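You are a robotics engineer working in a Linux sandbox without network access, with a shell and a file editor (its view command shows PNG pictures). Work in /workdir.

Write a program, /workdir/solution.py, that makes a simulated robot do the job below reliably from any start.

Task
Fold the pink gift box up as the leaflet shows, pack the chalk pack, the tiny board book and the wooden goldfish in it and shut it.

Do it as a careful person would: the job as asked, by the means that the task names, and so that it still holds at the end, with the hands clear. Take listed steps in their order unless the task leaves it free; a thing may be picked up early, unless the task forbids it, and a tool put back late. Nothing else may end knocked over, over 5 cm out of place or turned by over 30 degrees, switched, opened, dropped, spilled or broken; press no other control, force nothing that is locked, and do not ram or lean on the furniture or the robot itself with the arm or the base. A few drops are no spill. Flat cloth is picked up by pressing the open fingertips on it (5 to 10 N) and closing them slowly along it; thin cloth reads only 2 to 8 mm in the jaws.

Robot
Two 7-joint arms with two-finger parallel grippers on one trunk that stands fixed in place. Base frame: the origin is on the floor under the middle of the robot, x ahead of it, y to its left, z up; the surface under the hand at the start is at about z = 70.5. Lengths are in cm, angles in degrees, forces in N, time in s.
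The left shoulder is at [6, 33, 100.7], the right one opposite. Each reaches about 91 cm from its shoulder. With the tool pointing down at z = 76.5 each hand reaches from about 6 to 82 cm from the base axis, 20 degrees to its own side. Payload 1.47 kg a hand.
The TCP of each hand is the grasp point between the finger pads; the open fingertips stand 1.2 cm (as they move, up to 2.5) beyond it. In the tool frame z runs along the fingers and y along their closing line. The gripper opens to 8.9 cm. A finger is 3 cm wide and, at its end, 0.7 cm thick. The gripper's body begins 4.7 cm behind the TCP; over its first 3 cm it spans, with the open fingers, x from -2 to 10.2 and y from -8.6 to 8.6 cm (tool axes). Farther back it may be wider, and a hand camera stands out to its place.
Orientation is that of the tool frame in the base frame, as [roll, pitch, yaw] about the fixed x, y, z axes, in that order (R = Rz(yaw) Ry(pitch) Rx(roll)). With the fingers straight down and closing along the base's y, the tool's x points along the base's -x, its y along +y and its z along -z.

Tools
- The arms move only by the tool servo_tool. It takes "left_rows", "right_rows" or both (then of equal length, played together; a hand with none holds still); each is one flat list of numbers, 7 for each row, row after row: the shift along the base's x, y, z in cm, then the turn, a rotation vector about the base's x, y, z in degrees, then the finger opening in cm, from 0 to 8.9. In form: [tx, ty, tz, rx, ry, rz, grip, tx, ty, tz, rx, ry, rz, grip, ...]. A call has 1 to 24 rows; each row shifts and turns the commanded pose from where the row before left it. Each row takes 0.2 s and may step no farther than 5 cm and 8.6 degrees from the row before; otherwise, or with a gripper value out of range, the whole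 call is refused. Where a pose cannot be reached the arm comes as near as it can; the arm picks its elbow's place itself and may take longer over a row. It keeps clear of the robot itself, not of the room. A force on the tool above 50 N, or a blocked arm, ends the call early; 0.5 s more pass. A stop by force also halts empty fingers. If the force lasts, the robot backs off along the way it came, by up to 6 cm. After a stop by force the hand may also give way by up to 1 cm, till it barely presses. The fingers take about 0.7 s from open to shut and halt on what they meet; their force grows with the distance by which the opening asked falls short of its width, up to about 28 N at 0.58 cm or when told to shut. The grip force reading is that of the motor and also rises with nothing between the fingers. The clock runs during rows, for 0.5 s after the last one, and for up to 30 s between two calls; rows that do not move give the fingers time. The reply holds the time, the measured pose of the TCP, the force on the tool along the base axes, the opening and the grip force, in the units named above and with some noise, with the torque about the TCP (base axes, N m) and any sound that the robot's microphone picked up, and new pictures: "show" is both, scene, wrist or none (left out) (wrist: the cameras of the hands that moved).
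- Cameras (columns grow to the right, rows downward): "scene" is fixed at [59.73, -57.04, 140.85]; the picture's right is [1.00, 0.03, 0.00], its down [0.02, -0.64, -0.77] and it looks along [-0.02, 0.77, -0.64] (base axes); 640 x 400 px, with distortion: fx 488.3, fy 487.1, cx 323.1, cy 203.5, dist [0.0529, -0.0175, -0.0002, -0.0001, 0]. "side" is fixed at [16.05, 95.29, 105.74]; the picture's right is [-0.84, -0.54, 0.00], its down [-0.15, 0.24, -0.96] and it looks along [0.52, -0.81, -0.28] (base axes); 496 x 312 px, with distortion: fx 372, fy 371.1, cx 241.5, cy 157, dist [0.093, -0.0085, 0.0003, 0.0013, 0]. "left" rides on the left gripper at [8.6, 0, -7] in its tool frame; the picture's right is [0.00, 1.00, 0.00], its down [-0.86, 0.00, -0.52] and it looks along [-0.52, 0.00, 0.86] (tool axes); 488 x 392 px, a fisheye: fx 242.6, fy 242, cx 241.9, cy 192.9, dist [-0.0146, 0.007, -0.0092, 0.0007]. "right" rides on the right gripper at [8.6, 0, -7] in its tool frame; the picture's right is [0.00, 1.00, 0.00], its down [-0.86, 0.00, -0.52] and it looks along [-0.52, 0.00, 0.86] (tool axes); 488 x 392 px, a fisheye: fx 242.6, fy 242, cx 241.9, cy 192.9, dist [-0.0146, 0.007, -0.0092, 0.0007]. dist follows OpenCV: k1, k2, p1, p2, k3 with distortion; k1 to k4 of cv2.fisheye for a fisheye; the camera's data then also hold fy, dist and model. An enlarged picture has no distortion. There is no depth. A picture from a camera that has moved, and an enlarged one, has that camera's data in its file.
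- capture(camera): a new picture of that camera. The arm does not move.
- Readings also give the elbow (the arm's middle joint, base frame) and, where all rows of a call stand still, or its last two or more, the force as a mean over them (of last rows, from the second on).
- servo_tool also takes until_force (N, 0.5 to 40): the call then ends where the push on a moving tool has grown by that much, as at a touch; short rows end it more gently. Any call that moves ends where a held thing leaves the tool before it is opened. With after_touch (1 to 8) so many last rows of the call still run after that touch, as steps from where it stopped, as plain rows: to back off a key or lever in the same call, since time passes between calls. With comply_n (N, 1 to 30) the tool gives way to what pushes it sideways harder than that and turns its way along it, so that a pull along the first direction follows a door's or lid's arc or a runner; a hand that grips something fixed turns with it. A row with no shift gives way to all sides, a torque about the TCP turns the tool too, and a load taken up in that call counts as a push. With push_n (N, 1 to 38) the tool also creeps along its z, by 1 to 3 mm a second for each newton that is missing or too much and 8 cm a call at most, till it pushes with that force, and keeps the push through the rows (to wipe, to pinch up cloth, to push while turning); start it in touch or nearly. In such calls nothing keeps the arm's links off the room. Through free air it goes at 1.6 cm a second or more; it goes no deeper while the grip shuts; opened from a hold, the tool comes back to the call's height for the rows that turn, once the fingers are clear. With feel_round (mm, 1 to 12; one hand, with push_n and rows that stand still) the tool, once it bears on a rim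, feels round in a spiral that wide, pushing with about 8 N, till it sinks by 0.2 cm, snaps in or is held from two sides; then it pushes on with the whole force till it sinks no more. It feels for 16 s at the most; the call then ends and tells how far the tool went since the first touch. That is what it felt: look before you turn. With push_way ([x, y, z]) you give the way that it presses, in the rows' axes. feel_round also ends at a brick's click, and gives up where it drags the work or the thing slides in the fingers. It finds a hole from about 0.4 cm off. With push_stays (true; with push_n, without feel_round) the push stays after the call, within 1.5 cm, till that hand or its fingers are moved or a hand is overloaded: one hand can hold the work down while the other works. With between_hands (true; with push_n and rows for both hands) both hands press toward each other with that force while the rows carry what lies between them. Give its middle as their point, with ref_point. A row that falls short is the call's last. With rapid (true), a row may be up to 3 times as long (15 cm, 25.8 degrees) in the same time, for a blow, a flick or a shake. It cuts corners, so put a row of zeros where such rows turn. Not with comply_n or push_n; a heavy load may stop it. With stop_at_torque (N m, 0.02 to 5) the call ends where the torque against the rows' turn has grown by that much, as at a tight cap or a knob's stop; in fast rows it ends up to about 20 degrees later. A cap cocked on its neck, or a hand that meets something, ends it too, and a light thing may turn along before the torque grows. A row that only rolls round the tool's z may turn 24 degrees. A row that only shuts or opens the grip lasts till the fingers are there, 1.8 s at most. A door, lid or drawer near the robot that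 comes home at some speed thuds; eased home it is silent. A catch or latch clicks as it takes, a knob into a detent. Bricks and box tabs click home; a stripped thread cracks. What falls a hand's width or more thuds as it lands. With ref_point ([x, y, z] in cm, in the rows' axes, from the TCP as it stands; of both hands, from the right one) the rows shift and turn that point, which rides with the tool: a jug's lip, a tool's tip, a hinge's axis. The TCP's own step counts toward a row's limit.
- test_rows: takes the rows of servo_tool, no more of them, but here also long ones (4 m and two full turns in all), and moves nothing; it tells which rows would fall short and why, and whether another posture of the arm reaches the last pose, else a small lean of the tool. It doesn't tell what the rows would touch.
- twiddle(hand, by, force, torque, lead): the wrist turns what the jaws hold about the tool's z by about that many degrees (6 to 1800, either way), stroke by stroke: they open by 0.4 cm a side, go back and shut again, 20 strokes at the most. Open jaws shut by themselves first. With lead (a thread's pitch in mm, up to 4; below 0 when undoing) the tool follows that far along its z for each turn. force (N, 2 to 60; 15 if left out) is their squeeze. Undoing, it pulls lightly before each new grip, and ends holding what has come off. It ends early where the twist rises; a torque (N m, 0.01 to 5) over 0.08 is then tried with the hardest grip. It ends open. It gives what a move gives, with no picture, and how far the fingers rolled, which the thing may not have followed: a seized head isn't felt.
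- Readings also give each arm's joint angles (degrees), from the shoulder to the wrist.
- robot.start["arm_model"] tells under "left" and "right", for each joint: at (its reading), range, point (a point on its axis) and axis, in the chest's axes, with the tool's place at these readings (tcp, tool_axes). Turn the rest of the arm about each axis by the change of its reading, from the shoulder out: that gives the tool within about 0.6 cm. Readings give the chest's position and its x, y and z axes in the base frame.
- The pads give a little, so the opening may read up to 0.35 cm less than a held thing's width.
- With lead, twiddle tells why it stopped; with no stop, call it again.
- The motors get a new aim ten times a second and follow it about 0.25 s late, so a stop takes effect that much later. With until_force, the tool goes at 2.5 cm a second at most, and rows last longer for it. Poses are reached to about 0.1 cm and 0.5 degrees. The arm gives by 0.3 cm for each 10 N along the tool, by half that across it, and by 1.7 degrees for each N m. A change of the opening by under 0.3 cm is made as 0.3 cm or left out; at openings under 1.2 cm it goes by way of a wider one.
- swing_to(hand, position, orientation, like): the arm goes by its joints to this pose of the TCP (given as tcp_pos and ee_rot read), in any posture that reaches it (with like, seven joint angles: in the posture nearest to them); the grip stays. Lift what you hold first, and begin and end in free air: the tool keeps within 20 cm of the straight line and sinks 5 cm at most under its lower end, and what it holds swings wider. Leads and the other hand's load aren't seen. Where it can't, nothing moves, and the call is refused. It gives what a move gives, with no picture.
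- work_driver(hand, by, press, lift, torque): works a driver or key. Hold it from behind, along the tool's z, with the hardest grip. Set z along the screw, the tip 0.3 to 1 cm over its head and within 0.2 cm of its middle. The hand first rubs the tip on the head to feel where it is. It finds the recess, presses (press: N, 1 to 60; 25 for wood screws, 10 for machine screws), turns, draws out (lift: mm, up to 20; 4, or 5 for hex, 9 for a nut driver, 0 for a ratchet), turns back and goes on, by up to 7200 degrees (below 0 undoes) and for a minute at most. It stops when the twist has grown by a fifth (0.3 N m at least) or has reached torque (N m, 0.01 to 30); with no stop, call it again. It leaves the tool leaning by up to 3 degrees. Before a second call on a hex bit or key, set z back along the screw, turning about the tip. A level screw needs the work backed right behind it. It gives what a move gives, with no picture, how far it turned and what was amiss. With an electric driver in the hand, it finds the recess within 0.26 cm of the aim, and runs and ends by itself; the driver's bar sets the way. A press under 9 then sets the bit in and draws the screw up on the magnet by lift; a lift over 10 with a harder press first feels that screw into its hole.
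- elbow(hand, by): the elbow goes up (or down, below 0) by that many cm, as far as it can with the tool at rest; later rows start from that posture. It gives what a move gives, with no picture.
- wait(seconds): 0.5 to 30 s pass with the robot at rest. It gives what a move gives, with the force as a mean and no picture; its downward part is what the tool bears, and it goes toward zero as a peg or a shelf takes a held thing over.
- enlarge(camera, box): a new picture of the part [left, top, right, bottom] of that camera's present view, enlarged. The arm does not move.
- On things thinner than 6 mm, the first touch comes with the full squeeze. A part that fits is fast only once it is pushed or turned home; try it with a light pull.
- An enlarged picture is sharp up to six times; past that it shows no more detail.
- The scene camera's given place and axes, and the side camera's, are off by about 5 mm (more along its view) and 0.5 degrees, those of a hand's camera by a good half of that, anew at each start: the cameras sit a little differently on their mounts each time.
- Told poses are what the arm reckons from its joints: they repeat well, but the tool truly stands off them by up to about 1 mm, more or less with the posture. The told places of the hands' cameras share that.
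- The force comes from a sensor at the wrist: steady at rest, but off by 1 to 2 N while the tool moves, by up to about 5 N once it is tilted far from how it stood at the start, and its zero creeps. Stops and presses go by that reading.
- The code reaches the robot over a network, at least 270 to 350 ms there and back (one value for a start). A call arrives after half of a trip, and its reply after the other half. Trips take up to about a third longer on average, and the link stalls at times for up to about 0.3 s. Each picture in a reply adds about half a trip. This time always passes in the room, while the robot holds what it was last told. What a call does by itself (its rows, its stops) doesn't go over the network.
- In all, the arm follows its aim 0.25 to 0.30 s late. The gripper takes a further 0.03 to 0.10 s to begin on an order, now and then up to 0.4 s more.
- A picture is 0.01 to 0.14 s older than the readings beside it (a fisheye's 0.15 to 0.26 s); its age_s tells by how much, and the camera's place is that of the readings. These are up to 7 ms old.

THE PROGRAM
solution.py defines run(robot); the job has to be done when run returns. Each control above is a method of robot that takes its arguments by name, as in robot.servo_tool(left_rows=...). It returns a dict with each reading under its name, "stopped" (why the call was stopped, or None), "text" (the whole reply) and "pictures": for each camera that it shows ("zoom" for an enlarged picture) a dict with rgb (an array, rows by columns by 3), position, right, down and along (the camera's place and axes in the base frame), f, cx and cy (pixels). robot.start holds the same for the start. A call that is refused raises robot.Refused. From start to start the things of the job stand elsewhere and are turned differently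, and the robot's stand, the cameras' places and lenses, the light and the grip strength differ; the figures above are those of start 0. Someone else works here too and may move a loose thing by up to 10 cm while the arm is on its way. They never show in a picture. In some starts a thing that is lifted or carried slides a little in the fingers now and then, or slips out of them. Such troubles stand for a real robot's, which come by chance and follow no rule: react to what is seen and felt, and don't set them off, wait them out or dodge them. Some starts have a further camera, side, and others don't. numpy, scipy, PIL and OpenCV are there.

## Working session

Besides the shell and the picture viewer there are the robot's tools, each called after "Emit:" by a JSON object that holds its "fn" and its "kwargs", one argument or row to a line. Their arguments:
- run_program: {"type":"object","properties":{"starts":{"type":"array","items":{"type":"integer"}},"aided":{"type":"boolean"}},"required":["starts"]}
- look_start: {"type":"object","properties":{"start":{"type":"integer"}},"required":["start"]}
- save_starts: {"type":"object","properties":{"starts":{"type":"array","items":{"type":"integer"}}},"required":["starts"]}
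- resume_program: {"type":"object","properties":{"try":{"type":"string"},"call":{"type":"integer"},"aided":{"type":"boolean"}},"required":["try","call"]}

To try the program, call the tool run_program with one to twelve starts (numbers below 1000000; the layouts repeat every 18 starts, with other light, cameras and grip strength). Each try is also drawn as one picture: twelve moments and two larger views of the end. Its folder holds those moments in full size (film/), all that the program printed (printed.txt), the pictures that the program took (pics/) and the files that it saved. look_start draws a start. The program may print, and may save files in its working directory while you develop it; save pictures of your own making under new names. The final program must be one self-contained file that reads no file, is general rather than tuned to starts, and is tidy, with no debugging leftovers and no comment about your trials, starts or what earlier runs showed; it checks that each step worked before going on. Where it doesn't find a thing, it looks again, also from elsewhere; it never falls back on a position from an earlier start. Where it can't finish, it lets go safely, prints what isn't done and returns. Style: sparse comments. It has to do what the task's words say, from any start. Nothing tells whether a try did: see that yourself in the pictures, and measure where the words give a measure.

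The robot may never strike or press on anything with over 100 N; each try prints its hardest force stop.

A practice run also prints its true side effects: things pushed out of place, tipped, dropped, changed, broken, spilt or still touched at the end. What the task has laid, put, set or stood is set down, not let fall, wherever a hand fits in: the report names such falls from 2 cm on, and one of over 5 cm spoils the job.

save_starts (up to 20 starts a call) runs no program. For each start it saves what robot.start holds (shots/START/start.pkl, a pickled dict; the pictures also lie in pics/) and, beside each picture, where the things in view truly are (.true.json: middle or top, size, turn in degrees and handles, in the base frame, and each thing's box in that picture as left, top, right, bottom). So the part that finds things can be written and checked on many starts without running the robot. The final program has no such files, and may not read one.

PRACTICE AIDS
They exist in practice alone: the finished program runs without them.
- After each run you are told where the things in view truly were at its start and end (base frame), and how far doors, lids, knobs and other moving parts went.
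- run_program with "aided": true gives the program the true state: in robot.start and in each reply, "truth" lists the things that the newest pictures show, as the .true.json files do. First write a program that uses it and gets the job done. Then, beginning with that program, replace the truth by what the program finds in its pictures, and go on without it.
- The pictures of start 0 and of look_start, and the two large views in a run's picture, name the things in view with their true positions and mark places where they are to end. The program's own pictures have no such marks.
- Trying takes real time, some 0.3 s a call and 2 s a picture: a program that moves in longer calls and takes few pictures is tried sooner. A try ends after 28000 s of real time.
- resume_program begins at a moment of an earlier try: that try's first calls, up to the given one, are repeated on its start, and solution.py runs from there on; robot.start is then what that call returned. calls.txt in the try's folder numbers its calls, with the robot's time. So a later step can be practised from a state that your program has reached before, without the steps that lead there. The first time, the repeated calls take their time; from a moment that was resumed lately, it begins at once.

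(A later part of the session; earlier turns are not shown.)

```bash
cd /workdir; cat src/a_core.py
```

```text
"""Fold the pink mailer box, pack the three toys from the tray in it and shut it."""
import re

import cv2
import numpy as np
from scipy.spatial.transform import Rotation

TABLE = 70.5
CARD = 0.28
HAND = {1: "left", -1: "right"}
U, V, Z = np.eye(3)
FLIP = np.diag([1.0, -1.0, 1.0])


class Failed(Exception):
    pass


# ---------------------------------------------------------------- geometry

def vec(*values):
    return np.array(values, float)


def unit(v):
    return v / np.linalg.norm(v)


def sind(a):
    return np.sin(np.radians(a))


def cosd(a):
    return np.cos(np.radians(a))


def wrap(a):
    return (a + 180) % 360 - 180


def azimuth(v):
    return np.degrees(np.arctan2(v[1], v[0]))


def heading(a):
    return vec(cosd(a), sind(a), 0)


def rot(v):
    return cv2.Rodrigues(np.radians(np.asarray(v, float)))[0]


def rotvec(R):
    return np.degrees(Rotation.from_matrix(R).as_rotvec())


def span(a, b, step):
    return np.linspace(a, b, int(np.ceil(abs(b - a) / step)) + 1)


def tool(yaw, lean=0.0, toward=0.0):
    """Fingers down, camera side at azimuth yaw, the wrist leaning toward an azimuth."""
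    return rot(lean * heading(toward + 90)) @ rot(yaw * Z) @ np.diag([1.0, -1.0, -1.0])


def tilt_and_yaw(R):
    axis = np.cross(-Z, R[:, 2])
    size = np.linalg.norm(axis)
    tilt = axis / max(size, 1e-9) * np.degrees(np.arctan2(size, -R[2, 2]))
    return tilt, azimuth(rot(-tilt) @ R[:, 0])


def tip_length(grip):
    """How far the fingertips stand beyond the TCP."""
    return np.sqrt(5.5 ** 2 - (grip / 2 - 0.9) ** 2) - 2.99


def tips_at(point, R, grip, pad=None):
    """The pose with the fingertips at a point: their middle, or the pad on the side `pad`."""
    side = 0 if pad is None else np.sign(R[:, 1] @ pad) * grip / 2
    return point - R @ vec(0, side, tip_length(grip)), R, grip


def shifted(pose, by):
    return pose[0] + by, pose[1], pose[2]


def backed(pose, by):
    return shifted(pose, -by * pose[1][:, 2])


# ---------------------------------------------------------------- the blank

def _both(half):
    return half + [(u, -v) for u, v in reversed(half) if v]


def _panels():
    """name: (parent, point on the crease, crease axis, outline); u runs to the lid, v to the left."""
    notch = [(-11.15 + 1.05 * cosd(a), 1.05 * sind(a)) for a in (90, 60, 30, 0)]
    corner = [(24.65 + 2.1 * sind(a), 5.1 + 2.1 * cosd(a)) for a in (0, 22.5, 45, 67.5, 90)]
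    ear = [(5.68, 8.5), (5.68, 13.0), (6.1, 13.42), (9.38, 13.42), (10.73, 10.95), (10.93, 8.5)]
    panels = {
        "floor": (None, None, None, _both([(-5.4, 8.83), (5.4, 8.83)])),
        "front": ("floor", -5.4 * U, V, _both([(-5.4, 8.5), (-11.15, 8.5)] + notch)),
        "back": ("floor", 5.4 * U, -V, _both([(5.4, 8.5), (11.2, 8.5)])),
        "lid": ("back", 11.2 * U, -V, _both([(11.2, 7.82), (21.55, 7.82)])),
        "flap": ("lid", 21.55 * U, -V, _both([(21.55, 7.2)] + corner)),
    }
    for s, name in HAND.items():
        for part, parent, crease, outline in (
                ("front ear", "front", 8.5, [(-u, v) for u, v in ear]),
                ("back ear", "back", 8.5, ear),
                ("wing", "lid", 7.82, [(11.35, 7.82), (11.6, 8.8), (12.3, 9.85), (13.9, 11.35), (15.9, 12.55),
                                       (19.38, 12.55), (20.97, 7.82)]),
                ("outer", "floor", 8.83, [(-5.53, 8.83), (-5.53, 14.65), (5.53, 14.65), (5.53, 8.83)]),
                ("top", name + " outer", 14.65, [(-5.15, 14.65), (-5.15, 15.31), (5.15, 15.31), (5.15, 14.65)]),
                ("inner", name + " top", 15.31, [(-5.15, 15.31), (-4.85, 20.82), (4.85, 20.82), (5.15, 15.31)])):
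            panels[name + " " + part] = (parent, s * crease * V, s * U, [(u, s * v) for u, v in outline])
    return panels


PANELS = _panels()


def panel_frame(name, angles):
    """Turn and shift that take the flat blank's (u, v, 0) to this panel's middle plane in the box frame."""
    parent, point, axis, _ = PANELS[name]
    if parent is None:
        return np.eye(3), CARD / 2 * Z
    R, t = panel_frame(parent, angles)
    if not angles.get(name):
        return R, t
    Q = rot(axis * angles[name])
    return R @ Q, t + R @ (point - Q @ point)


def outside_at(name, angles, u, v):
    """A point on a panel's outer face, and the panel's axes."""
    R, t = panel_frame(name, angles)
    return t + R @ vec(u, v, -CARD / 2), R


class Box:
    def __init__(self, x, y, yaw):
        self.place = vec(x, y, yaw)
        self.angles = dict.fromkeys(PANELS, 0.0)

    @property
    def centre(self):
        return vec(*self.place[:2], TABLE)

    @property
    def axes(self):
        return rot(self.place[2] * Z)

    def point(self, p):
        return self.centre + np.asarray(p) @ self.axes.T

    def world(self, way, side=1):
        """Poses planned in the box frame for its left side, in the base frame for the given side."""
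        M = np.eye(3) if side > 0 else FLIP
        return [(self.point(M @ p), self.axes @ M @ R @ M, g) for p, R, g in way]


# ---------------------------------------------------------------- the arms

class Arm:
    def __init__(self, start, name):
        model, chest = start["arm_model"][name], vec(*start["chest position"])
        self.sign = 1 if name == "right" else -1
        self.at, self.limits = np.array(model["at"]), np.array(model["range"])
        self.points = np.array(model["point"]) + chest
        self.axes = np.array([unit(vec(*a)) for a in model["axis"]])
        self.tcp = np.array(model["tcp"]) + chest
        self.R = Rotation.from_matrix(np.array(model["tool_axes"]).T).as_matrix()
        self.shoulder = self.points[0]

    def twist(self, p, R):
        """The camera side's azimuth, counted from the direction in which the arm stretches."""
        return wrap(tilt_and_yaw(R)[1] - azimuth(p - self.shoulder))

    def forward(self, q):
        R, t, points, axes = np.eye(3), np.zeros(3), [], []
        for p, a, turn in zip(self.points, self.axes, q - self.at):
            points.append(R @ p + t)
            axes.append(R @ a)
            Q = rot(a * turn)
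            t, R = t + R @ (p - Q @ p), R @ Q
        return R @ self.tcp + t, R @ self.R, np.array(points), np.array(axes)

    def solve(self, p, R):
        """Joint angles with the elbow up for a pose, and by how much they miss it."""
        q = vec(self.sign * azimuth(p - self.shoulder), 25, 0, 100, 0, 50, -self.sign * self.twist(p, R))
        for i in range(60):
            x, Q, points, axes = self.forward(q)
            miss = np.r_[(p - x) / 30, np.radians(rotvec(R @ Q.T))]
            J = np.r_[np.cross(axes, x - points).T / 30, axes.T]
            inverse = J.T @ np.linalg.inv(J @ J.T + (1e-4 + 0.02 * miss @ miss) * np.eye(6))
            ease = np.zeros(7)
            ease[2] = -np.radians(q[2]) * 0.5 * (i < 45)
            step = np.degrees(inverse @ (miss - J @ ease) + ease)
            step *= min(1, 15 / max(np.abs(step).max(), 1e-9))
            q = np.clip(q + step, self.limits[:, 0] + 1, self.limits[:, 1] - 1)
            if np.abs(step).max() < 0.02:
                break
        return q, 30 * np.linalg.norm(miss)


class Robot:
    """Keeps the commanded pose of each hand and moves the hands through lists of (TCP, axes, opening)."""

    def __init__(self, robot):
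        self.api, self.reading = robot, robot.start
        self.arms = {s: Arm(robot.start, name) for s, name in HAND.items()}
        self.aim = {s: self.pose(s) for s in HAND}

    def call(self, control, **arguments):
        reply = getattr(self.api, control)(**arguments)
        if "left_tcp_pos" in reply:
            self.reading = reply
        return reply

    def pose(self, s):
        r, name = self.reading, HAND[s]
        R = Rotation.from_euler("xyz", r[name + "_ee_rot"], degrees=True).as_matrix()
        return vec(*r[name + "_tcp_pos"]), R, float(np.clip(r[name + "_grip_width"], 0, 8.9))

    def tips(self, s):
        p, R, grip = self.pose(s)
        return p + R[:, 2] * tip_length(grip)

    def force(self, s):
        return vec(*self.reading.get(HAND[s] + "_mean force", self.reading[HAND[s] + "_wrist_force"]))

    def move(self, s, way, step=3.0, turn=7.0, rest=0, carrying=False, **options):
        """Returns why the move was stopped, or None."""
        poses = [self.aim[s]]
        for p1, R1, g1 in way:
            p, R, g = poses[-1]
            spin = rotvec(R1 @ R.T)
            n = max(1, int(np.ceil(max(np.linalg.norm(p1 - p) / step, np.linalg.norm(spin) / turn) - 1e-6)))
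            poses += [(p + (p1 - p) * f, rot(spin * f) @ R, g + (g1 - g) * f) for f in np.arange(1, n + 1) / n]
        poses += poses[-1:] * rest
        while len(poses) > 1:
            part = poses[:25]
            rows = [[*(b[0] - a[0]), *rotvec(b[1] @ a[1].T), b[2]] for a, b in zip(part, part[1:])]
            reply = self.call("servo_tool", **{HAND[s] + "_rows": np.ravel(rows).round(5).tolist()}, **options)
            why = reply["stopped"] or ("out of reach" if "out of reach" in reply["text"] else None)
            self.aim[s] = self.pose(s)[:2] + part[-1][2:] if why else part[-1]
            if why and "left the tool" in why and not carrying:
                row = int(re.search(r"row (\d+)", why + " row 24").group(1))
                return self.move(s, poses[min(row, len(part) - 1):], step, turn, **options)
            if why:
                return why
            poses = poses[24:]
        return None

    def stay(self, s, rows, **options):
        return self.move(s, [self.aim[s]], rest=rows - 1, **options)

    def settle(self, s):
        """In free air the hand is where it is told to be."""
        self.stay(s, 2)
        self.aim[s] = self.pose(s)[:2] + self.aim[s][2:]

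    def swing(self, s, pose):
        p, R, _ = pose
        self.call("swing_to", hand=HAND[s], position=p.tolist(), like=self.arms[s].solve(p, R)[0].tolist(),
                  orientation=Rotation.from_matrix(R).as_euler("xyz", degrees=True).tolist())
        self.aim[s] = (p, R, self.aim[s][2])

    def glide(self, s, pose):
        """A straight move in free air that turns the wrist the way round in which it has room."""
        arm, (p0, R0, g0), (p1, R1, g1) = self.arms[s], self.aim[s], pose
        tilt0, tilt1 = tilt_and_yaw(R0)[0], tilt_and_yaw(R1)[0]
        twist0, twist1 = arm.twist(p0, R0), arm.twist(p1, R1)
        n = int(max(np.linalg.norm(p1 - p0) / 3.5, (np.linalg.norm(tilt1 - tilt0) + abs(twist1 - twist0)) / 7)) + 1
        way = []
        for f in np.arange(1, n + 1) / n:
            p = p0 + (p1 - p0) * f
            yaw = azimuth(p - arm.shoulder) + twist0 + (twist1 - twist0) * f
            way.append((p, rot(tilt0 + (tilt1 - tilt0) * f) @ tool(yaw), g0 + (g1 - g0) * f))
        return self.move(s, way, step=4.5, turn=8.4)
```

```bash
cd /workdir; cat src/c_ways.py
```

```text
# ---------------------------------------------------------------- ways of the fingertips (box frame, left side)

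FINGERTIPS = np.array([(x * a, y * b, z) for a in (1, -1) for b in (1, -1) for x, y, z in (
    (1.2, 0.65, 0), (1.48, 0.65, -0.12), (1.6, 0.65, -0.4), (0.7, 1.3, -1.0))])


def holder_pose(u, v, camera):
    """Shut fingers, leaning out to the side, that stand on the card at (u, v)."""
    return tips_at(vec(u, v - 0.5, CARD + 0.42), tool(camera, 40, 90), 0.0)


def poke(point, normal, R):
    """Shut fingers that touch a face at this point."""
    return tips_at(point - normal * np.max(FINGERTIPS @ R.T @ normal), R, 0.0)


def pad_behind(edge, along, normal, R, grip, depth, outward):
    """The outer pad behind a panel's edge, with the fingertip `depth` past that edge."""
    if R[:, 2] @ normal < 0:
        return tips_at(edge + depth * R[:, 2], R, grip, outward)
    return tips_at(edge - depth * along - 1.3 * abs(R[:, 0] @ normal) * normal, R, grip, outward)


def front_way(a):
    edge, axes = outside_at("front", {"front": a}, -11.15, 3.5)
    R = rot(-np.interp(a, [0, 45, 90], [30, 15, 0]) * V) @ rot(-np.interp(a, [45, 100], [0, 15]) * U) @ tool(90)
    grip = np.interp(a, [60, 110], [5.5, 3.0])
    return pad_behind(edge, -axes[:, 0], axes[:, 2], R, grip, np.interp(a, [0, 45], [2.0, 1.3]), -U)


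def back_lift_way(a, lid):
    """The outer pad under the flap's left edge; it turns to stay flat on that edge."""
    edge, _ = outside_at("flap", {"back": a, "lid": lid}, np.interp(a, [0, 62], [23.5, 24.5]), 7.2)
    R = rot(-34 * U) @ tool(180 - np.degrees(np.arctan2(sind(34) * sind(a + lid), cosd(a + lid))))
    return tips_at(edge + min(2.6, (edge[2] - 0.55) / cosd(34)) * R[:, 2], R, 4.0, U + V)


def back_way(a, lid, u, lean=0.0):
    """Shut fingers behind the lid with their tips at u; short of upright their side meets the flap's edge."""
    edge, axes = outside_at("lid", {"back": a, "lid": lid}, 26.75, -2)
    R = tool(0, lean, 0)
    if a + lid + lean < 90:
        return tips_at(edge + R @ vec(1.6, 0, 27.15 - u), R, 0.0)
    return poke(edge - (26.75 - u) * axes[:, 0], axes[:, 2], R)


def clamp_pose(grip):
    return tips_at(vec(-5.4, 4.2, 3.2), tool(90, 30, 90), grip)


def ear_way(wall, wall_angle, b):
    """Shut fingers low on the ear, where their push hardly tilts its wall."""
    ear, front = "left " + wall + " ear", wall == "front"
    point, axes = outside_at(ear, {wall: wall_angle, ear: b}, -7.4 if front else 7.1, 12.1)
    toward = np.interp(b, [90, 150], [110, 95]) if front else np.interp(b, [0, 70, 150], [62, 118, 128])
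    return poke(point, axes[:, 2], tool(20, 48, toward))


def lid_grip(back, lid, grip):
    """The pads across the crease between lid and flap."""
    point, axes = outside_at("lid", {"back": back, "lid": lid}, 20.3, 3.5)
    R = rot(-(back + lid - 90) * V) @ tool(90)
    return tips_at(point + CARD / 2 * axes[:, 2], R, CARD)[:2] + (grip,)


def side_tool(out, forward=15):
    return rot(-out * U) @ rot(-forward * V) @ tool(180)


def side_angles(a, b):
    top = np.interp(b, [0, 26, 48, 115, 162, 180], [0, 14, 27, 97, 97, 82])
    return {"left outer": a, "left top": top, "left inner": b - top}


def side_edge_way(b, out):
    """The tip of the outer pad on the free edge of the side, which lies on the table or is bent up by b."""
    edge, _ = outside_at("left inner", side_angles(0, b), -1.5, 20.82)
    return tips_at(edge + 0.09 * Z, side_tool(out, 0), 5.0, V)


def side_way(a, b, depth):
    """The outer pad behind the inner wall, with the outer wall raised by a and the inner one by b more."""
    edge, axes = outside_at("left inner", side_angles(a, b), -1.5, 20.82)
    R = side_tool(38, np.interp(a, [40, 85], [0, 15]))
    return pad_behind(edge, axes[:, 1], axes[:, 2], R, 5.0, depth, V)


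def side_fork_way(a, b):
    """The inner finger rolls the inner wall over while the outer one backs the outer wall."""
    point, axes = outside_at("left inner", side_angles(a, b), -1.2, 15.31 + np.interp(b, [90, 150, 180], [2.8, 4.2, 3.55]))
    out = np.interp(a + b, [140, 180, 225], [36, 25, 0])
    R = side_tool(out)
    point = point - 1.3 * abs(R[:, 0] @ axes[:, 2]) * axes[:, 2]
    outer = np.interp(b, [50, 90, 120, 180], [10.4, 9.4, 9.15, 8.97]) + 8 * cosd(a)
    return tips_at(point, R, min(4.5, (outer - point[1]) / cosd(out)), -V)
```

```bash
cd /workdir; cat src/d_ops.py; cat src/z_dev.py; cat dev/x3.py dev/x5.py dev/x6.py
```

```text
# ---------------------------------------------------------------- the job

class Job:
    def __init__(self, robot):
        self.bot = Robot(robot)
        self.box = None

    def go(self, s, way, **options):
        return self.bot.move(s, self.box.world(way, s), **options)

    def glide(self, s, pose):
        self.bot.glide(s, self.box.world([pose], s)[0])

    def rise(self, s, height):
        p, R, grip = self.bot.aim[s]
        self.bot.move(s, [(p + max(0, TABLE + height - p[2]) * Z, R, grip)])

    def drag(self, goal):
        bot, start = self.bot, self.box.place.copy()
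        pose = tips_at(vec(0, 11.7, CARD), tool(90), 8.4)
        self.glide(1, shifted(pose, 10 * Z))
        self.go(1, [shifted(pose, 1.2 * Z)])
        self.go(1, [shifted(pose, -0.5 * Z)], step=0.3, until_force=4)
        push = dict(push_n=12, push_way=[0, 0, -1])
        bot.stay(1, 5, **push)
        sunk = (bot.aim[1][0] - self.box.world([pose])[0][0])[2] * Z
        way = [shifted(Box(*(start + (goal - start) * f)).world([pose])[0], sunk) for f in span(0, 1, 0.2)[1:]]
        bot.move(1, way, step=0.7, turn=2.5, rest=2, **push)
        self.let_go(1)
        self.box.place = goal

    def hold(self, s, u, v, camera, force=22):
        bot, pose = self.bot, holder_pose(u, v, camera)
        self.glide(s, shifted(pose, 9 * Z))
        self.go(s, [shifted(pose, 3 * Z)])
        bot.settle(s)
        self.go(s, [shifted(pose, 0.8 * Z)])
        self.go(s, [shifted(pose, -0.6 * Z)], step=0.3, until_force=4)
        slack = np.zeros(3)
        for rows in (10, 4, 4):
            bot.move(s, [shifted(bot.aim[s], slack)], rest=rows, push_n=force, push_way=[0, 0, -1], push_stays=True)
            slack = bot.force(s) * [1, 1, 0] / 35
            note("hold", bot.force(s))
            if np.linalg.norm(slack) < 0.04:
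                break

    def let_go(self, s, height=12):
        self.bot.move(s, [shifted(self.bot.aim[s], 2 * Z)], step=0.5)
        self.rise(s, height)
        self.rise(s, height)
        self.bot.settle(s)

    def table_under(self, s, pose):
        """Sets the fingertip of this pose on the table; returns how far that is from where it should be."""
        self.glide(s, shifted(pose, 8 * Z))
        self.go(s, [shifted(pose, 2.5 * Z)])
        self.bot.settle(s)
        self.go(s, [shifted(pose, 0.6 * Z)])
        self.go(s, [shifted(pose, -0.5 * Z)], step=0.15, until_force=2.5)
        off = self.bot.pose(s)[0][2] - TABLE - pose[0][2] - 0.03
        note("table", off)
        self.go(s, [shifted(pose, off * Z)], step=0.2)
        return off * Z

    def prise(self, s, panel, edge, outward, crease, R, force, top):
        """Lifts a flat edge by friction until its crease keeps a bend."""
        bot = self.bot

        def at(a, past):
            point, axes = outside_at(panel, {crease: a}, *(edge - past * outward)[:2])
            return shifted(poke(point, -outward, R), 0.65 * abs(R[:, 1] @ Z) * Z), -axes @ outward

        off = self.table_under(s, at(0, -0.7)[0])
        self.go(s, [shifted(at(0, 0.3)[0], off)], step=0.2)
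        mirror = self.box.axes @ (FLIP if s < 0 else np.eye(3))
        bot.stay(s, 6, push_n=force, push_way=(mirror @ at(0, 0)[1]).tolist())
        watch(self, s, "edge")
        bot.aim[s] = self.box.world([at(0, 0.3)[0]], s)[0]
        for a in np.linspace(0, top, 4)[:-1]:
            self.go(s, [at(a + top / 3 * f, 0.3)[0] for f in (0.5, 1)], step=0.3, push_n=force,
                    push_way=(mirror @ at(a + top / 6, 0)[1]).tolist())
            watch(self, s, "prise %d" % (a + top / 3))
            if np.linalg.norm(bot.force(s)) < 2:
                break
        self.go(s, [shifted(self.planned(s), 2.5 * outward)], step=0.5)
        bot.settle(s)

    def fold_front(self):
        self.glide(-1, shifted(front_way(0), vec(-3, 0, 8)))
        self.go(-1, [shifted(front_way(0), vec(-3, 0, 0))])
        self.go(-1, [front_way(a) for a in span(0, 45, 5)], step=0.6)
        watch(self, -1, "front 45")
        self.go(-1, [front_way(a) for a in span(45, 148, 6)], step=0.7, rest=2)
        watch(self, -1, "front")
        self.bot.call("wait", seconds=20)
        self.go(-1, [front_way(a) for a in span(148, 76, 6)], step=0.6)
        self.rise(-1, 12)

    def prise_lid(self):
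        self.prise(1, "left wing", vec(20.2, 10.2, 0), vec(0.948, 0.317, 0), "lid", tool(108.5), 8.5, 51)

    def lift_back(self):
        rest = self.box.angles["lid"]
        way = [back_lift_way(a, np.interp(a, [0, 15], [rest, rest + 20])) for a in np.r_[span(0, 15, 3), span(19, 63, 4)]]
        outside = shifted(way[0], 2.5 * V)
        self.glide(1, shifted(outside, 6 * Z))
        self.go(1, [shifted(outside, 1.5 * Z)])
        self.bot.settle(1)
        self.go(1, [outside, way[0]], step=0.5)
        watch(self, 1, "under")
        self.go(1, way[:6], step=0.8)
        watch(self, 1, "back 15")
        self.go(1, way[6:12], step=1.2)
        watch(self, 1, "back 40")
        self.go(1, way[12:], step=1.2, rest=2)
        watch(self, 1, "back 63")
        self.go(1, way[:5:-1], step=1.2)
        self.go(1, [shifted(way[6], 5 * V)])

    def planned(self, s):
        p, R, grip = self.bot.aim[s]
        M = np.eye(3) if s > 0 else FLIP
        return M @ self.box.axes.T @ (p - self.box.centre), M @ self.box.axes.T @ R @ M, grip

    def push_back(self, keys, dwell):
        way = [back_way(*key) for a, b in zip(keys, keys[1:]) for key in np.linspace(a, b, 12)]
        self.glide(1, shifted(way[0], vec(3, 0, max(7, 24 - way[0][0][2]))))
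        self.go(1, [shifted(way[0], 3 * U)])
        self.go(1, way, step=1.3, rest=2)
        watch(self, 1, "back")
        self.bot.call("wait", seconds=dwell)
        self.go(1, [pose for pose in way[::-1] if pose[0][0] < 9] + [shifted(way[0], 2 * U)], step=1.3)
        self.rise(1, 26)

    def fold_back(self):
        now, lid = self.box.angles["back"], self.box.angles["lid"]
        self.push_back([(now, lid, 23.0, 0), (60, lid + 15, 23.6, 0), (95, lid + 15, 24.4, 0), (128, lid + 15, 25.4, 0)], 5)

    def crease_back(self):
        now, lid = self.box.angles["back"], self.box.angles["lid"]
        self.push_back([(now, lid, 12, max(15, 112 - now - lid)), (100, lid, 12, 15), (143, lid, 11.6, 5)], 20)

    def clamp(self, s, goal=None):
        """Takes the front wall, slides the box to the goal and presses it on the table."""
        bot = self.bot
        self.glide(s, shifted(clamp_pose(3.5), 9 * Z))
        self.go(s, [shifted(clamp_pose(3.5), 5 * Z)])
        bot.settle(s)
        self.go(s, [clamp_pose(3.5)], step=1.5)
        self.go(s, [clamp_pose(g) for g in span(3.5, 1.4, 0.35)] + [clamp_pose(0.0)], rest=4)
        watch(self, s, "clamp")
        if goal is not None:
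            start = self.box.place
            bot.move(s, [Box(*(start + (goal - start) * f)).world([clamp_pose(0.0)], s)[0] for f in span(0, 1, 0.2)], step=1, turn=3)
            self.box.place = goal
        bot.stay(s, 8, push_n=11, push_way=[0, 0, -1], push_stays=True)
        watch(self, s, "clamped")

    def unclamp(self, s):
        self.bot.aim[s] = self.bot.pose(s)[:2] + (0.0,)
        self.bot.move(s, [self.bot.aim[s][:2] + (3.5,)], rest=3)
        self.let_go(s, 14)

    def fold_ear(self, s, wall):
        lean, now = self.box.angles[wall], self.box.angles[HAND[s] + " " + wall + " ear"]
        first = ear_way(wall, lean, now - 20)
        self.glide(s, shifted(backed(first, 7), 4 * Z))
        self.go(s, [backed(first, 7), first], step=1.5)
        self.go(s, [ear_way(wall, lean, b) for b in span(now - 20, 90, 8)], step=0.7)
        watch(self, s, wall + " ear")
        self.go(s, [ear_way(wall, lean, b) for b in span(90, 158, 8)], step=0.7, rest=2)
        watch(self, s, wall + " ear")
        self.bot.call("wait", seconds=10)
        self.go(s, [ear_way(wall, lean, b) for b in span(158, 70, 8)], step=0.7)
        self.go(s, [backed(ear_way(wall, lean, 70), 8)], step=1.5)
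        self.box.angles[HAND[s] + " " + wall + " ear"] = 90

    def square_lid(self, s):
        """Stands the back wall upright and straightens the lid, so that neither is in the side wall's way."""
        back, lid = self.box.angles["back"], self.box.angles["lid"]
        self.rise(s, 27)
        self.glide(s, backed(lid_grip(back, lid, 7.0), 9))
        self.go(s, [lid_grip(back, lid, 7.0)], step=1.5)
        self.go(s, [lid_grip(back, lid, g) for g in span(7.0, 1.4, 0.7)] + [lid_grip(back, lid, 0.0)], rest=4)
        watch(self, s, "lid grip")
        way = [shifted(lid_grip(back + (90 - back) * f, lid + (-6 - lid) * f, 0.0), 0.12 * f * Z) for f in span(0, 1, 0.2)]
        self.go(s, way, step=0.4, turn=2, rest=4)
        watch(self, s, "lid square")
        self.go(s, [way[-1][:2] + (4.0,)], rest=3)
        self.go(s, [backed(way[-1][:2] + (4.0,), 9)], step=1.5)

    def lift_side(self, s):
        """Friction lifts the edge just enough for the pad to turn in under it; the inner crease stays unbent."""
        bot, mirror = self.bot, self.box.axes @ (FLIP if s < 0 else np.eye(3))
        flat = side_edge_way(0, 8)
        off = self.table_under(s, shifted(flat, 0.7 * V))
        self.go(s, [shifted(flat, off - 0.2 * V)], step=0.2)
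        bot.stay(s, 6, push_n=6.5, push_way=(mirror @ -V).tolist())
        watch(self, s, "edge")
        bot.aim[s] = self.box.world([flat], s)[0]
        for lo in (0, 16, 32):
            self.go(s, [side_edge_way(lo + b, 8) for b in (5, 11, 16)], step=0.3, push_n=6.5,
                    push_way=(mirror @ vec(0, -cosd(lo + 2), -sind(lo + 2))).tolist())
            watch(self, s, "lifted")
        self.go(s, [shifted(self.planned(s), 3.2 * V)], step=0.6)
        bot.settle(s)
        watch(self, s, "free")
        scoop = shifted(side_edge_way(0, 38), off + 0.45 * Z)
        self.go(s, [shifted(scoop, vec(0, 1.2, 1.5)), shifted(scoop, 1.2 * V)], step=1)
        self.go(s, [shifted(scoop, -1.3 * V)], step=0.3)
        watch(self, s, "under")
        self.go(s, [side_way(a, 25, np.interp(a, [10, 40, 90], [2.0, 2.6, 3.0])) for a in span(10, 90, 4)], step=0.7)
        watch(self, s, "outer")
        for lo, hi in ((25, 50), (50, 80), (80, 110)):
            self.go(s, [side_way(90, b, np.interp(b, [25, 110], [3.0, 2.1])) for b in span(lo, hi, 5)], step=0.5)
            watch(self, s, "top %d" % hi)
        self.go(s, [shifted(self.planned(s), vec(0, 3, 5)), shifted(self.planned(s), vec(0, 14, 5))], step=1.2)

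    def roll_side(self, s):
        rest = 57
        self.go(s, [side_fork_way(25, rest)])
        self.go(s, [side_fork_way(a, rest + np.interp(a, [50, 90], [0, 15])) for a in span(25, 90, 5)], step=0.7)
        watch(self, s, "fork")
        for lo, hi in ((72, 95), (95, 120), (120, 150), (150, 168), (168, 180)):
            self.go(s, [side_fork_way(90, x) for x in span(lo, hi, 4)], step=0.4, rest=2)
            watch(self, s, "fork %d" % hi)
        self.go(s, [side_fork_way(90, 180)[:2] + (0.0,)], rest=5)
        watch(self, s, "pinch")
        self.go(s, [side_fork_way(90, 180)[:2] + (3.0,)], rest=3)
        self.rise(s, 12)


import builtins, pickle
_LOG = open("log.txt", "w")
np.set_printoptions(precision=2, suppress=True, linewidth=200)
def note(*a): builtins.print(*a, file=_LOG, flush=True)
print = note
NAMES = {"front wall": "front", "back wall": "back", "tuck flap": "flap"}
def _name(t):
    n = t["name"][14:]
    n = NAMES.get(n, n).replace(" outer wall", " outer").replace(" inner wall", " inner").replace(" wall top", " top").replace("lid wing", "wing")
    return n
def true_angles(r): return {_name(t): t["now"] for t in r.get("truth", []) if "now" in t and "gift" in t["name"]}
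def short(A): return " ".join("%s=%.0f" % ("".join(w[0] for w in k.split()) if " " in k else k, v) for k, v in sorted(A.items()) if abs(v) > .5)
def true_place(r):
    T = {t["name"]: t for t in r["truth"]}
    b = T.get("pink gift box")
    if b is None: return None
    yaw = wrap(b["yaw"] + 90); c = np.array(b["centre"][:2]); num = 0; den = 25.
    for n, p in (("front wall", (-5.4, 0)), ("back wall", (5.4, 0)), ("left outer wall", (0, 8.83)), ("right outer wall", (0, -8.83))):
        t = T.get("pink gift box " + n)
        if t: w = np.dot(p, p); num += w * wrap(azimuth(np.array(t["pivot"][:2]) - c) - azimuth(p) - yaw); den += w
    return vec(*c, yaw + num / den), b["tilt"], b["centre"][2]
def true_look(job, tag="look", cam="scene"):
    r = job.bot.call("capture", camera=cam)
    tp = true_place(r); A = true_angles(r)
    if job.box is None: job.box = Box(*tp[0])
    if tp: job.box.place = tp[0]
    job.box.angles.update({k: v for k, v in A.items() if k in PANELS})
    note(tag, "t", job.bot.reading["t"], "n", CALLS[0], tp, short(A), [k for k in A if k not in PANELS])
WATCH = [True]
def watch(job, s, tag):
    bot = job.bot; M = job.box.axes.T
    txt = "  %-10s err %s %s F %s w %.2f" % (tag, M @ (bot.pose(s)[0] - bot.aim[s][0]), rotvec(bot.pose(s)[1] @ bot.aim[s][1].T).round(0), (M @ bot.force(s)).round(1), bot.pose(s)[2])
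    if WATCH[0]:
        r = bot.call("capture", camera="scene")
        if r.get("truth"):
            tp = true_place(r)
            txt += " | " + short(true_angles(r)) + (" | d %s tilt %s" % ((tp[0] - job.box.place).round(1), tp[1]) if tp else "")
    note(txt, "n", CALLS[0])
CALLS = [0]
_call = Robot.call
def _logged(self, control, **a):
    r = _call(self, control, **a); CALLS[0] += 1
    ex = [l for l in r["text"].split("\n") if l.strip() and not l.startswith(("left_", "right_", "t:", "chest", "left joints", "right joints", "stopped", "picture", "Picture", "stops so far"))]
    if control in ("capture", "enlarge"): ex = []
    if ex: note("   !", CALLS[0], [e[:160] for e in ex])
    if r.get("stopped") and "until_force" not in a: note("   stopped", CALLS[0], r["stopped"][:90])
    if r.get("stopped") and "limit" in r["stopped"]: raise SystemExit
    return r
Robot.call = _logged
ARM_MODEL = {'left': {'at': [104.75, -36.23, -76.07, 120.16, -36.75, 73.64, -136.34], 'range': [[-175.0, 175.0], [-116.0, 118.0], [-175.0, 175.0], [-3.0, 181.0], [-175.0, 175.0], [-95.0, 178.0], [-175.0, 175.0]], 'point': [[6.0, 33.0, 0.0], [6.0, 33.0, 0.0], [10.41, 49.75, 23.63], [15.08, 47.47, 24.38], [43.29, 26.89, 20.67], [43.29, 26.89, 20.67], [48.78, 21.64, 10.97]], 'axis': [[0.0, 0.0, -1.0], [0.9671, -0.2545, 0.0], [-0.1504, -0.5716, -0.8066], [0.432, 0.6959, -0.5737], [-0.6932, 0.6631, 0.2823], [0.6913, 0.7225, 0.0003], [0.0002, -0.0007, 1.0]], 'slides': [False, False, False, False, False, False, False], 'tcp': [48.78, 21.65, -4.01], 'tool_axes': [[-1.0, 0.0014, 0.0002], [0.0014, 1.0, 0.0007], [-0.0002, 0.0007, -1.0]]}, 'right': {'at': [64.6, -11.17, -35.09, 120.96, -6.9, 68.36, -147.44], 'range': [[-175.0, 175.0], [-116.0, 118.0], [-175.0, 175.0], [-3.0, 181.0], [-175.0, 175.0], [-95.0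, 178.0], [-175.0, 175.0]], 'point': [[6.0, -33.0, 0.0], [6.0, -33.0, 0.0], [3.57, -38.13, 28.75], [8.1, -35.61, 29.58], [37.82, -17.73, 24.1], [37.82, -17.73, 24.1], [44.23, -13.64, 14.4]], 'axis': [[0.0, 0.0, 1.0], [-0.9033, 0.4289, 0.0], [-0.0831, -0.175, 0.9811], [-0.4972, 0.8604, 0.1114], [0.7833, 0.5004, -0.3688], [-0.5385, 0.8427, -0.0004], [0.0002, -0.0003, -1.0]], 'slides': [False, False, False, False, False, False, False], 'tcp': [44.23, -13.65, -0.58], 'tool_axes': [[-1.0, -0.0003, -0.0002], [-0.0003, 1.0, -0.0003], [0.0002, -0.0003, -1.0]]}}
def dev_job(robot):
    robot.start.setdefault("arm_model", ARM_MODEL)
    robot.start.setdefault("chest position", [0, 0, 100.71])
    return Job(robot)

def need(job, **k):
    for n, (lo, hi) in k.items():
        if not lo <= job.box.angles[n.replace("_", " ")] <= hi: note("UNMET", n); raise SystemExit
def guarded(f):
    def run(robot):
        try: f(robot)
        except SystemExit: pass
    return run
def run(robot):
    job = dev_job(robot); bot = job.bot
    true_look(job)
    bot.swing(1, job.box.world([tips_at(vec(0, 11, 25), tool(90), 8.9)])[0])
    bot.swing(-1, job.box.world([shifted(holder_pose(2.8, 22, 0), 22 * Z)], -1)[0])
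    goal = vec(42.2, 22, 0)
    for i in range(4):
        d = goal - job.box.place
        if abs(d[0]) < 0.7 and abs(d[1]) < 1.5 and abs(d[2]) < 3: break
        job.drag(job.box.place + d * [1.1, 1.1, 1.3]); true_look(job)
    job.hold(1, 2.8, 1.5, 0); true_look(job)
    job.fold_front(); true_look(job, "FRONT"); note(bot.reading["right_joint angles"])
    job.let_go(1, 18)
    job.glide(1, tips_at(vec(20, 10, 18), tool(108), 0))
    job.glide(-1, shifted(holder_pose(-1.2, 8, 180), 16 * Z))
    job.hold(-1, -1.2, 2, 180); true_look(job)
    job.prise_lid(); job.rise(1, 8); true_look(job, "PRISED")
    job.lift_back(); job.rise(1, 26); true_look(job, "BACKLIFT")
    job.let_go(-1, 12)
    job.hold(-1, 0, 14.2, 180); true_look(job)
    job.fold_back(); true_look(job, "BACK")
@guarded
def run(robot):
    job = dev_job(robot); bot = job.bot
    true_look(job)
    job.let_go(-1, 16)
    job.glide(1, tips_at(vec(-2, 22, 24), tool(20), 0))
    job.clamp(-1, vec(43, 23, -5)); true_look(job, "CLAMP")
    job.fold_ear(1, "back"); job.rise(1, 16); true_look(job, "BEAR")
    job.fold_ear(1, "front"); job.rise(1, 16); true_look(job, "FEAR"); need(job, left_front_ear=(70, 110), left_back_ear=(70, 110))
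    job.prise_side(1); job.rise(1, 8); true_look(job, "PRISED"); need(job, left_inner=(22, 50))
    job.fold_side(1); true_look(job, "SIDE")
@guarded
def run(robot):
    job = dev_job(robot); bot = job.bot
    true_look(job)
    job.square_lid(1); true_look(job, "UP"); need(job, back=(80, 95), lid=(-15, 5))
    job.glide(1, tips_at(vec(-2, 22, 24), tool(180), 5))
    job.lift_side(1); true_look(job, "LIFT"); need(job, left_top=(30, 60))
    job.roll_side(1); true_look(job, "SIDE", "left"); need(job, left_outer=(85, 95))
    job.unclamp(-1); job.glide(-1, tips_at(vec(-2, 22, 24), tool(20), 0)); true_look(job, "FREE")
    job.clamp(1); true_look(job, "CLAMP"); WATCH[0] = False
    job.fold_ear(-1, "back"); job.rise(-1, 16); true_look(job, "BEAR")
    job.fold_ear(-1, "front"); job.rise(-1, 16); true_look(job, "FEAR"); need(job, right_front_ear=(70, 110), right_back_ear=(70, 110))
    job.lift_side(-1); true_look(job, "LIFT"); need(job, right_top=(30, 60)); WATCH[0] = True
    job.roll_side(-1); true_look(job, "SIDE", "right")
```

View /workdir/start0/pics/000_scene.png

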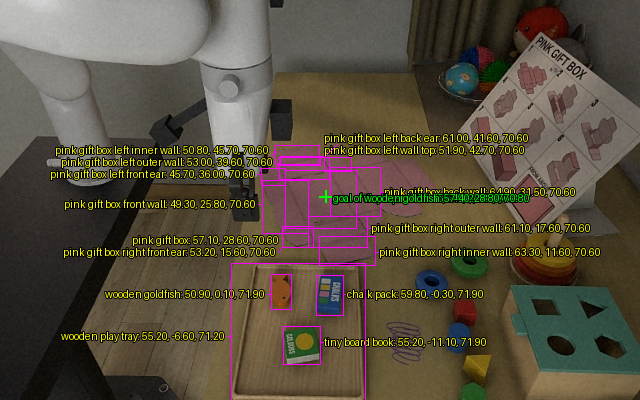

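```bash
cd /workdir; ls runs/040_start2 runs/040_start2/film runs/040_start2/pics | head -80; cat runs/040_start2/log.txt; echo; cat runs/038_start2/log.txt; echo; cat runs/037_start2/log.txt
```

```text
runs/040_start2:
calls.txt
film
film.png
log.txt
pics
printed.txt
solution.py

runs/040_start2/film:
00_396s.png
01_396s.png
02_396s.png
03_397s.png
04_397s.png
05_411s.png
06_411s.png
07_414s.png
08_414s.png
09_419s.png
10_419s.png
11_419s.png

runs/040_start2/pics:
210_scene.json
210_scene.png
211_scene.json
211_scene.png
216_scene.json
216_scene.png
218_scene.json
218_scene.png
221_scene.json
221_scene.png
look t 396.3 n 1 (array([43.2, 22.8, -4.7]), 0, 70.7) back=75 front=90 lfe=93 lid=17 rbe=-1 rfe=-1 []
  lid grip   err [-0.04  0.13 -0.19] [-0. -0. -0.] F [-0.   0.1  0.2] w 0.32 | back=75 front=90 lfe=93 lid=17 rbe=-1 rfe=-1 | d [0. 0. 0.] tilt 0 n 6
  lid square err [ 0.02  0.18 -0.18] [ 0. -1. -0.] F [ 1.9 -0.3  0. ] w 0.32 | back=84 flap=-2 front=90 lfe=93 lid=2 rbe=-1 rfe=-1 | d [ 0.   0.1 -0.3] tilt 1 n 8
UP t 418.3 n 11 (array([43.2 , 22.9 , -5.01]), 0, 70.7) back=80 flap=-2 front=90 lfe=93 lid=10 rbe=-1 rfe=-1 []
UNMET lid

look t 494.9 n 1 (array([43.2 , 22.6 , -4.96]), 0, 70.7) flap=1 front=90 lbe=90 lfe=90 li=99 lo=90 lt=80 lid=14 rfe=-1 ro=1 []
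FREE t 506.8 n 8 (array([43.3 , 22.7 , -5.02]), 0, 70.6) back=88 flap=1 front=90 lbe=90 lfe=90 li=99 lo=90 lt=80 lid=14 []
  clamp      err [0.02 0.04 0.06] [-0. -0. -0.] F [-0.7  1.1  3.5] w 0.28 | back=88 flap=1 front=90 lbe=90 lfe=90 li=99 lo=90 lt=80 lid=14 rfe=-1 | d [ 0.1 -0.1 -0.2] tilt 0 n 14
  clamped    err [0.03 0.04 0.06] [-0. -0. -0.] F [-1.7  0.3 10.5] w 0.28 | back=88 flap=1 front=90 lbe=90 lfe=90 li=99 lo=90 lt=80 lid=14 rfe=-1 | d [ 0.1 -0.1 -0.2] tilt 0 n 16
CLAMP t 523.2 n 17 (array([43.4, 22.6, -5.2]), 0, 70.7) back=88 flap=1 front=90 lbe=90 lfe=90 li=99 lo=90 lt=80 lid=14 rfe=-1 []
  back ear   err [ 0.12 -0.07  0.14] [ 0. -0. -0.] F [ 0.5 -0.8 -1.5] w 0.00 | front=90 lfe=90 li=99 lo=90 lt=80 rbe=89 rfe=-1 ro=1 | d [0. 0. 0.] tilt 0 n 21
  back ear   err [ 0.13 -0.07  0.13] [0. 0. 0.] F [-1.  -0.3 -1. ] w 0.00 | back=89 front=90 lfe=90 li=99 lo=90 lt=80 rbe=158 rfe=-1 ro=1 | d [0.1 0.  0.3] tilt 0 n 23
BEAR t 557.1 n 28 (array([43.5, 22.6, -4.7]), 0, 70.7) back=89 front=90 lbe=90 lfe=90 li=99 lo=90 lt=80 lid=14 rfe=-1 []
  front ear  err [ 0.06 -0.04  0.07] [-0. -0. -0.] F [-1.  -1.8 -1.5] w 0.00 | front=90 lbe=90 lfe=90 li=99 lo=90 lt=80 rbe=94 rfe=86 ro=1 | d [ 0.   0.  -0.2] tilt 0 n 32
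  front ear  err [0.06 0.   0.16] [-0.  0. -0.] F [ 0.8 -0.9 -1.2] w 0.00 | front=90 lbe=90 lfe=90 li=99 lo=90 lt=80 rbe=94 rfe=155 ro=1 | d [ 0.   0.  -0.5] tilt 0 n 34
FEAR t 586.8 n 39 (array([43.5, 22.6, -5.2]), 0, 70.7) back=89 front=90 lbe=90 lfe=90 li=99 lo=90 lt=80 lid=14 rfe=92 []
  upright    err [0.2  0.01 0.11] [ 0.  0. -0.] F [ 1.3 -1.  -1.4] w 0.00 | back=89 front=90 lbe=90 lfe=90 li=99 lo=90 lt=80 lid=14 rbe=94 ro=1 | d [0. 0. 0.] tilt 0 n 43
UP t 600.4 n 46 (array([43.5, 22.6, -5.2]), 0, 70.7) back=90 front=90 lbe=90 lfe=90 li=99 lo=90 lt=80 lid=14 rfe=92 []
table -0.047949397422257095
  edge       err [ 0.07 -0.47 -0.02] [-1.  0.  0.] F [-0.6 -6.8  2. ] w 4.97 | front=90 lbe=90 lfe=90 li=99 lo=90 lt=80 rbe=94 rfe=92 | d [0. 0. 0.] tilt 0 n 56
  lifted     err [ 0.08 -0.29 -0.24] [-0.  0.  0.] F [ 0.7 -6.4 -0.3] w 4.97 | front=90 lbe=90 lfe=90 li=99 lo=90 lt=80 rbe=94 rfe=92 ri=5 ro=2 rt=5 | d [0.  0.1 0.2] tilt 0 n 58
  lifted     err [ 0.14 -0.24 -0.08] [-1.  0.  0.] F [-0.3 -7.1  0.7] w 4.97 | front=90 lbe=90 lfe=90 li=99 lo=90 lt=80 rbe=94 rfe=92 ri=14 ro=2 rt=14 | d [0.  0.1 0.3] tilt 0 n 60
  lifted     err [ 0.11 -0.11  0.  ] [-0.  0.  0.] F [ 0.1 -5.5  1.8] w 4.92 | front=90 lbe=90 lfe=90 li=99 lo=90 lt=80 rfe=92 ri=26 rt=21 | d [0.  0.1 0.3] tilt 0 n 62
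  free       err [0. 0. 0.] [0. 0. 0.] F [-0.1 -0.5 -0.9] w 4.83 | front=90 lbe=90 lfe=90 li=99 lo=90 lt=80 ri=8 rt=6 | d [0.  0.1 0.2] tilt 0 n 65
  under      err [-0.01  0.02  0.02] [ 0.  0. -0.] F [-0.3 -1.2 -1.3] w 4.83 | front=90 lbe=90 lfe=90 li=99 lo=90 lt=80 rbe=94 rfe=92 ri=11 ro=1 rt=8 | d [0.  0.1 0.2] tilt 0 n 68
  outer      err [ 0.4  -0.99 -0.41] [-1.  0. -0.] F [  1.3 -16.8  -1.9] w 5.31 | front=90 lbe=90 lfe=90 li=99 lo=90 lt=80 rfe=92 ri=-20 ro=84 rt=-14 rw=-1 | d [0.3 0.9 1.6] tilt 4 n 71
  top 50     err [ 0.55 -1.37 -0.34] [-1.  0. -1.] F [  0.8 -23.8   1. ] w 5.41 | front=90 lfe=90 li=99 lo=90 lt=80 rbe=94 rfe=92 ri=-18 ro=84 rt=-17 rw=-2 | d [0.5 1.  2.4] tilt 5 n 73
  top 80     err [ 0.68 -1.56 -0.32] [-2.  0. -1.] F [  1.4 -26.3   3.2] w 5.47 | front=89 lfe=90 li=99 lo=90 lt=80 rbe=118 rfe=117 ri=-9 ro=91 rt=2 rw=-12 | d [0.6 1.6 2.5] tilt 1 n 75
  top 110    err [ 1.19 -2.16 -0.24] [-2.  0. -1.] F [  4.4 -35.5   5.9] w 5.68 | front=89 lfe=90 li=99 lo=90 lt=80 rbe=142 rfe=142 ri=-5 ro=92 rt=-2 rw=-12 | d [0.7 2.2 3.5] tilt 0 n 77
LIFT t 657.5 n 79 (array([43.7 , 23.  , -5.22]), 1, 70.7) back=89 front=90 lbe=90 lfe=90 li=99 lo=90 lt=80 lw=-1 ri=-2 rt=-2 rw=-10 []
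UNMET right_top

look t 465.2 n 1 (array([43.3 , 22.6 , -5.22]), 0, 70.7) back=85 front=90 lfe=93 li=6 lt=50 lid=14 rbe=-1 rfe=-1 []
  fork       err [-0.07 -0.05  0.06] [-0. -0. -0.] F [0.3 0.3 0.7] w 4.44 | back=85 front=90 lbe=89 lfe=93 li=8 lo=87 lt=68 lid=14 rfe=-1 | d [0.  0.  0.2] tilt 0 n 4
  fork 95    err [-0.02 -0.    0.02] [-0. -0. -0.] F [-0.2  0.3  1.3] w 4.49 | back=85 front=90 lbe=89 lfe=93 li=10 lo=88 lt=81 lid=14 rfe=-1 | d [0.  0.  0.2] tilt 0 n 6
  fork 120   err [ 0.02 -0.03  0.09] [ 0. -0.  0.] F [0.7 0.2 2.6] w 3.91 | back=86 front=90 lbe=90 lfe=93 li=19 lo=90 lt=98 lid=14 rfe=-1 | d [0.  0.  0.2] tilt 0 n 8
  fork 150   err [-0.   -0.07  0.11] [-0.  0.  0.] F [-0.1 -1.2  2.5] w 2.92 | back=86 front=90 lbe=90 lfe=92 li=48 lo=90 lt=99 lid=14 rfe=-1 | d [-0.1  0.   0.2] tilt 0 n 10
  fork 168   err [-0.06 -0.17  0.35] [-0. -0.  0.] F [-2.7 -2.9  9.5] w 2.21 | back=86 front=90 lbe=89 lfe=89 li=64 lo=89 lt=97 lid=14 rfe=-1 ro=1 | d [-0.1  0.   0.2] tilt 0 n 12
  fork 180   err [-0.01 -0.42  0.57] [-1.  0.  0.] F [-4.5 -8.4 16.9] w 2.00 | back=86 front=90 lbe=89 lfe=89 li=75 lo=89 lt=89 lid=14 rfe=-1 ro=1 | d [0. 0. 0.] tilt 0 n 14
  pinch      err [ 0.   -0.4   0.57] [-1.  0.  0.] F [-4.5 -7.8 16.3] w 1.96 | back=86 front=90 lbe=89 lfe=89 li=76 lo=89 lt=89 lid=14 rfe=-1 ro=1 | d [0. 0. 0.] tilt 0 n 16
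   ! 17 ['heard: click, click']
SIDE t 494.6 n 19 (array([43.2 , 22.6 , -4.96]), 0, 70.7) flap=1 front=90 lbe=90 lfe=90 li=99 lo=90 lt=80 lid=14 rfe=-1 ro=1 []
```

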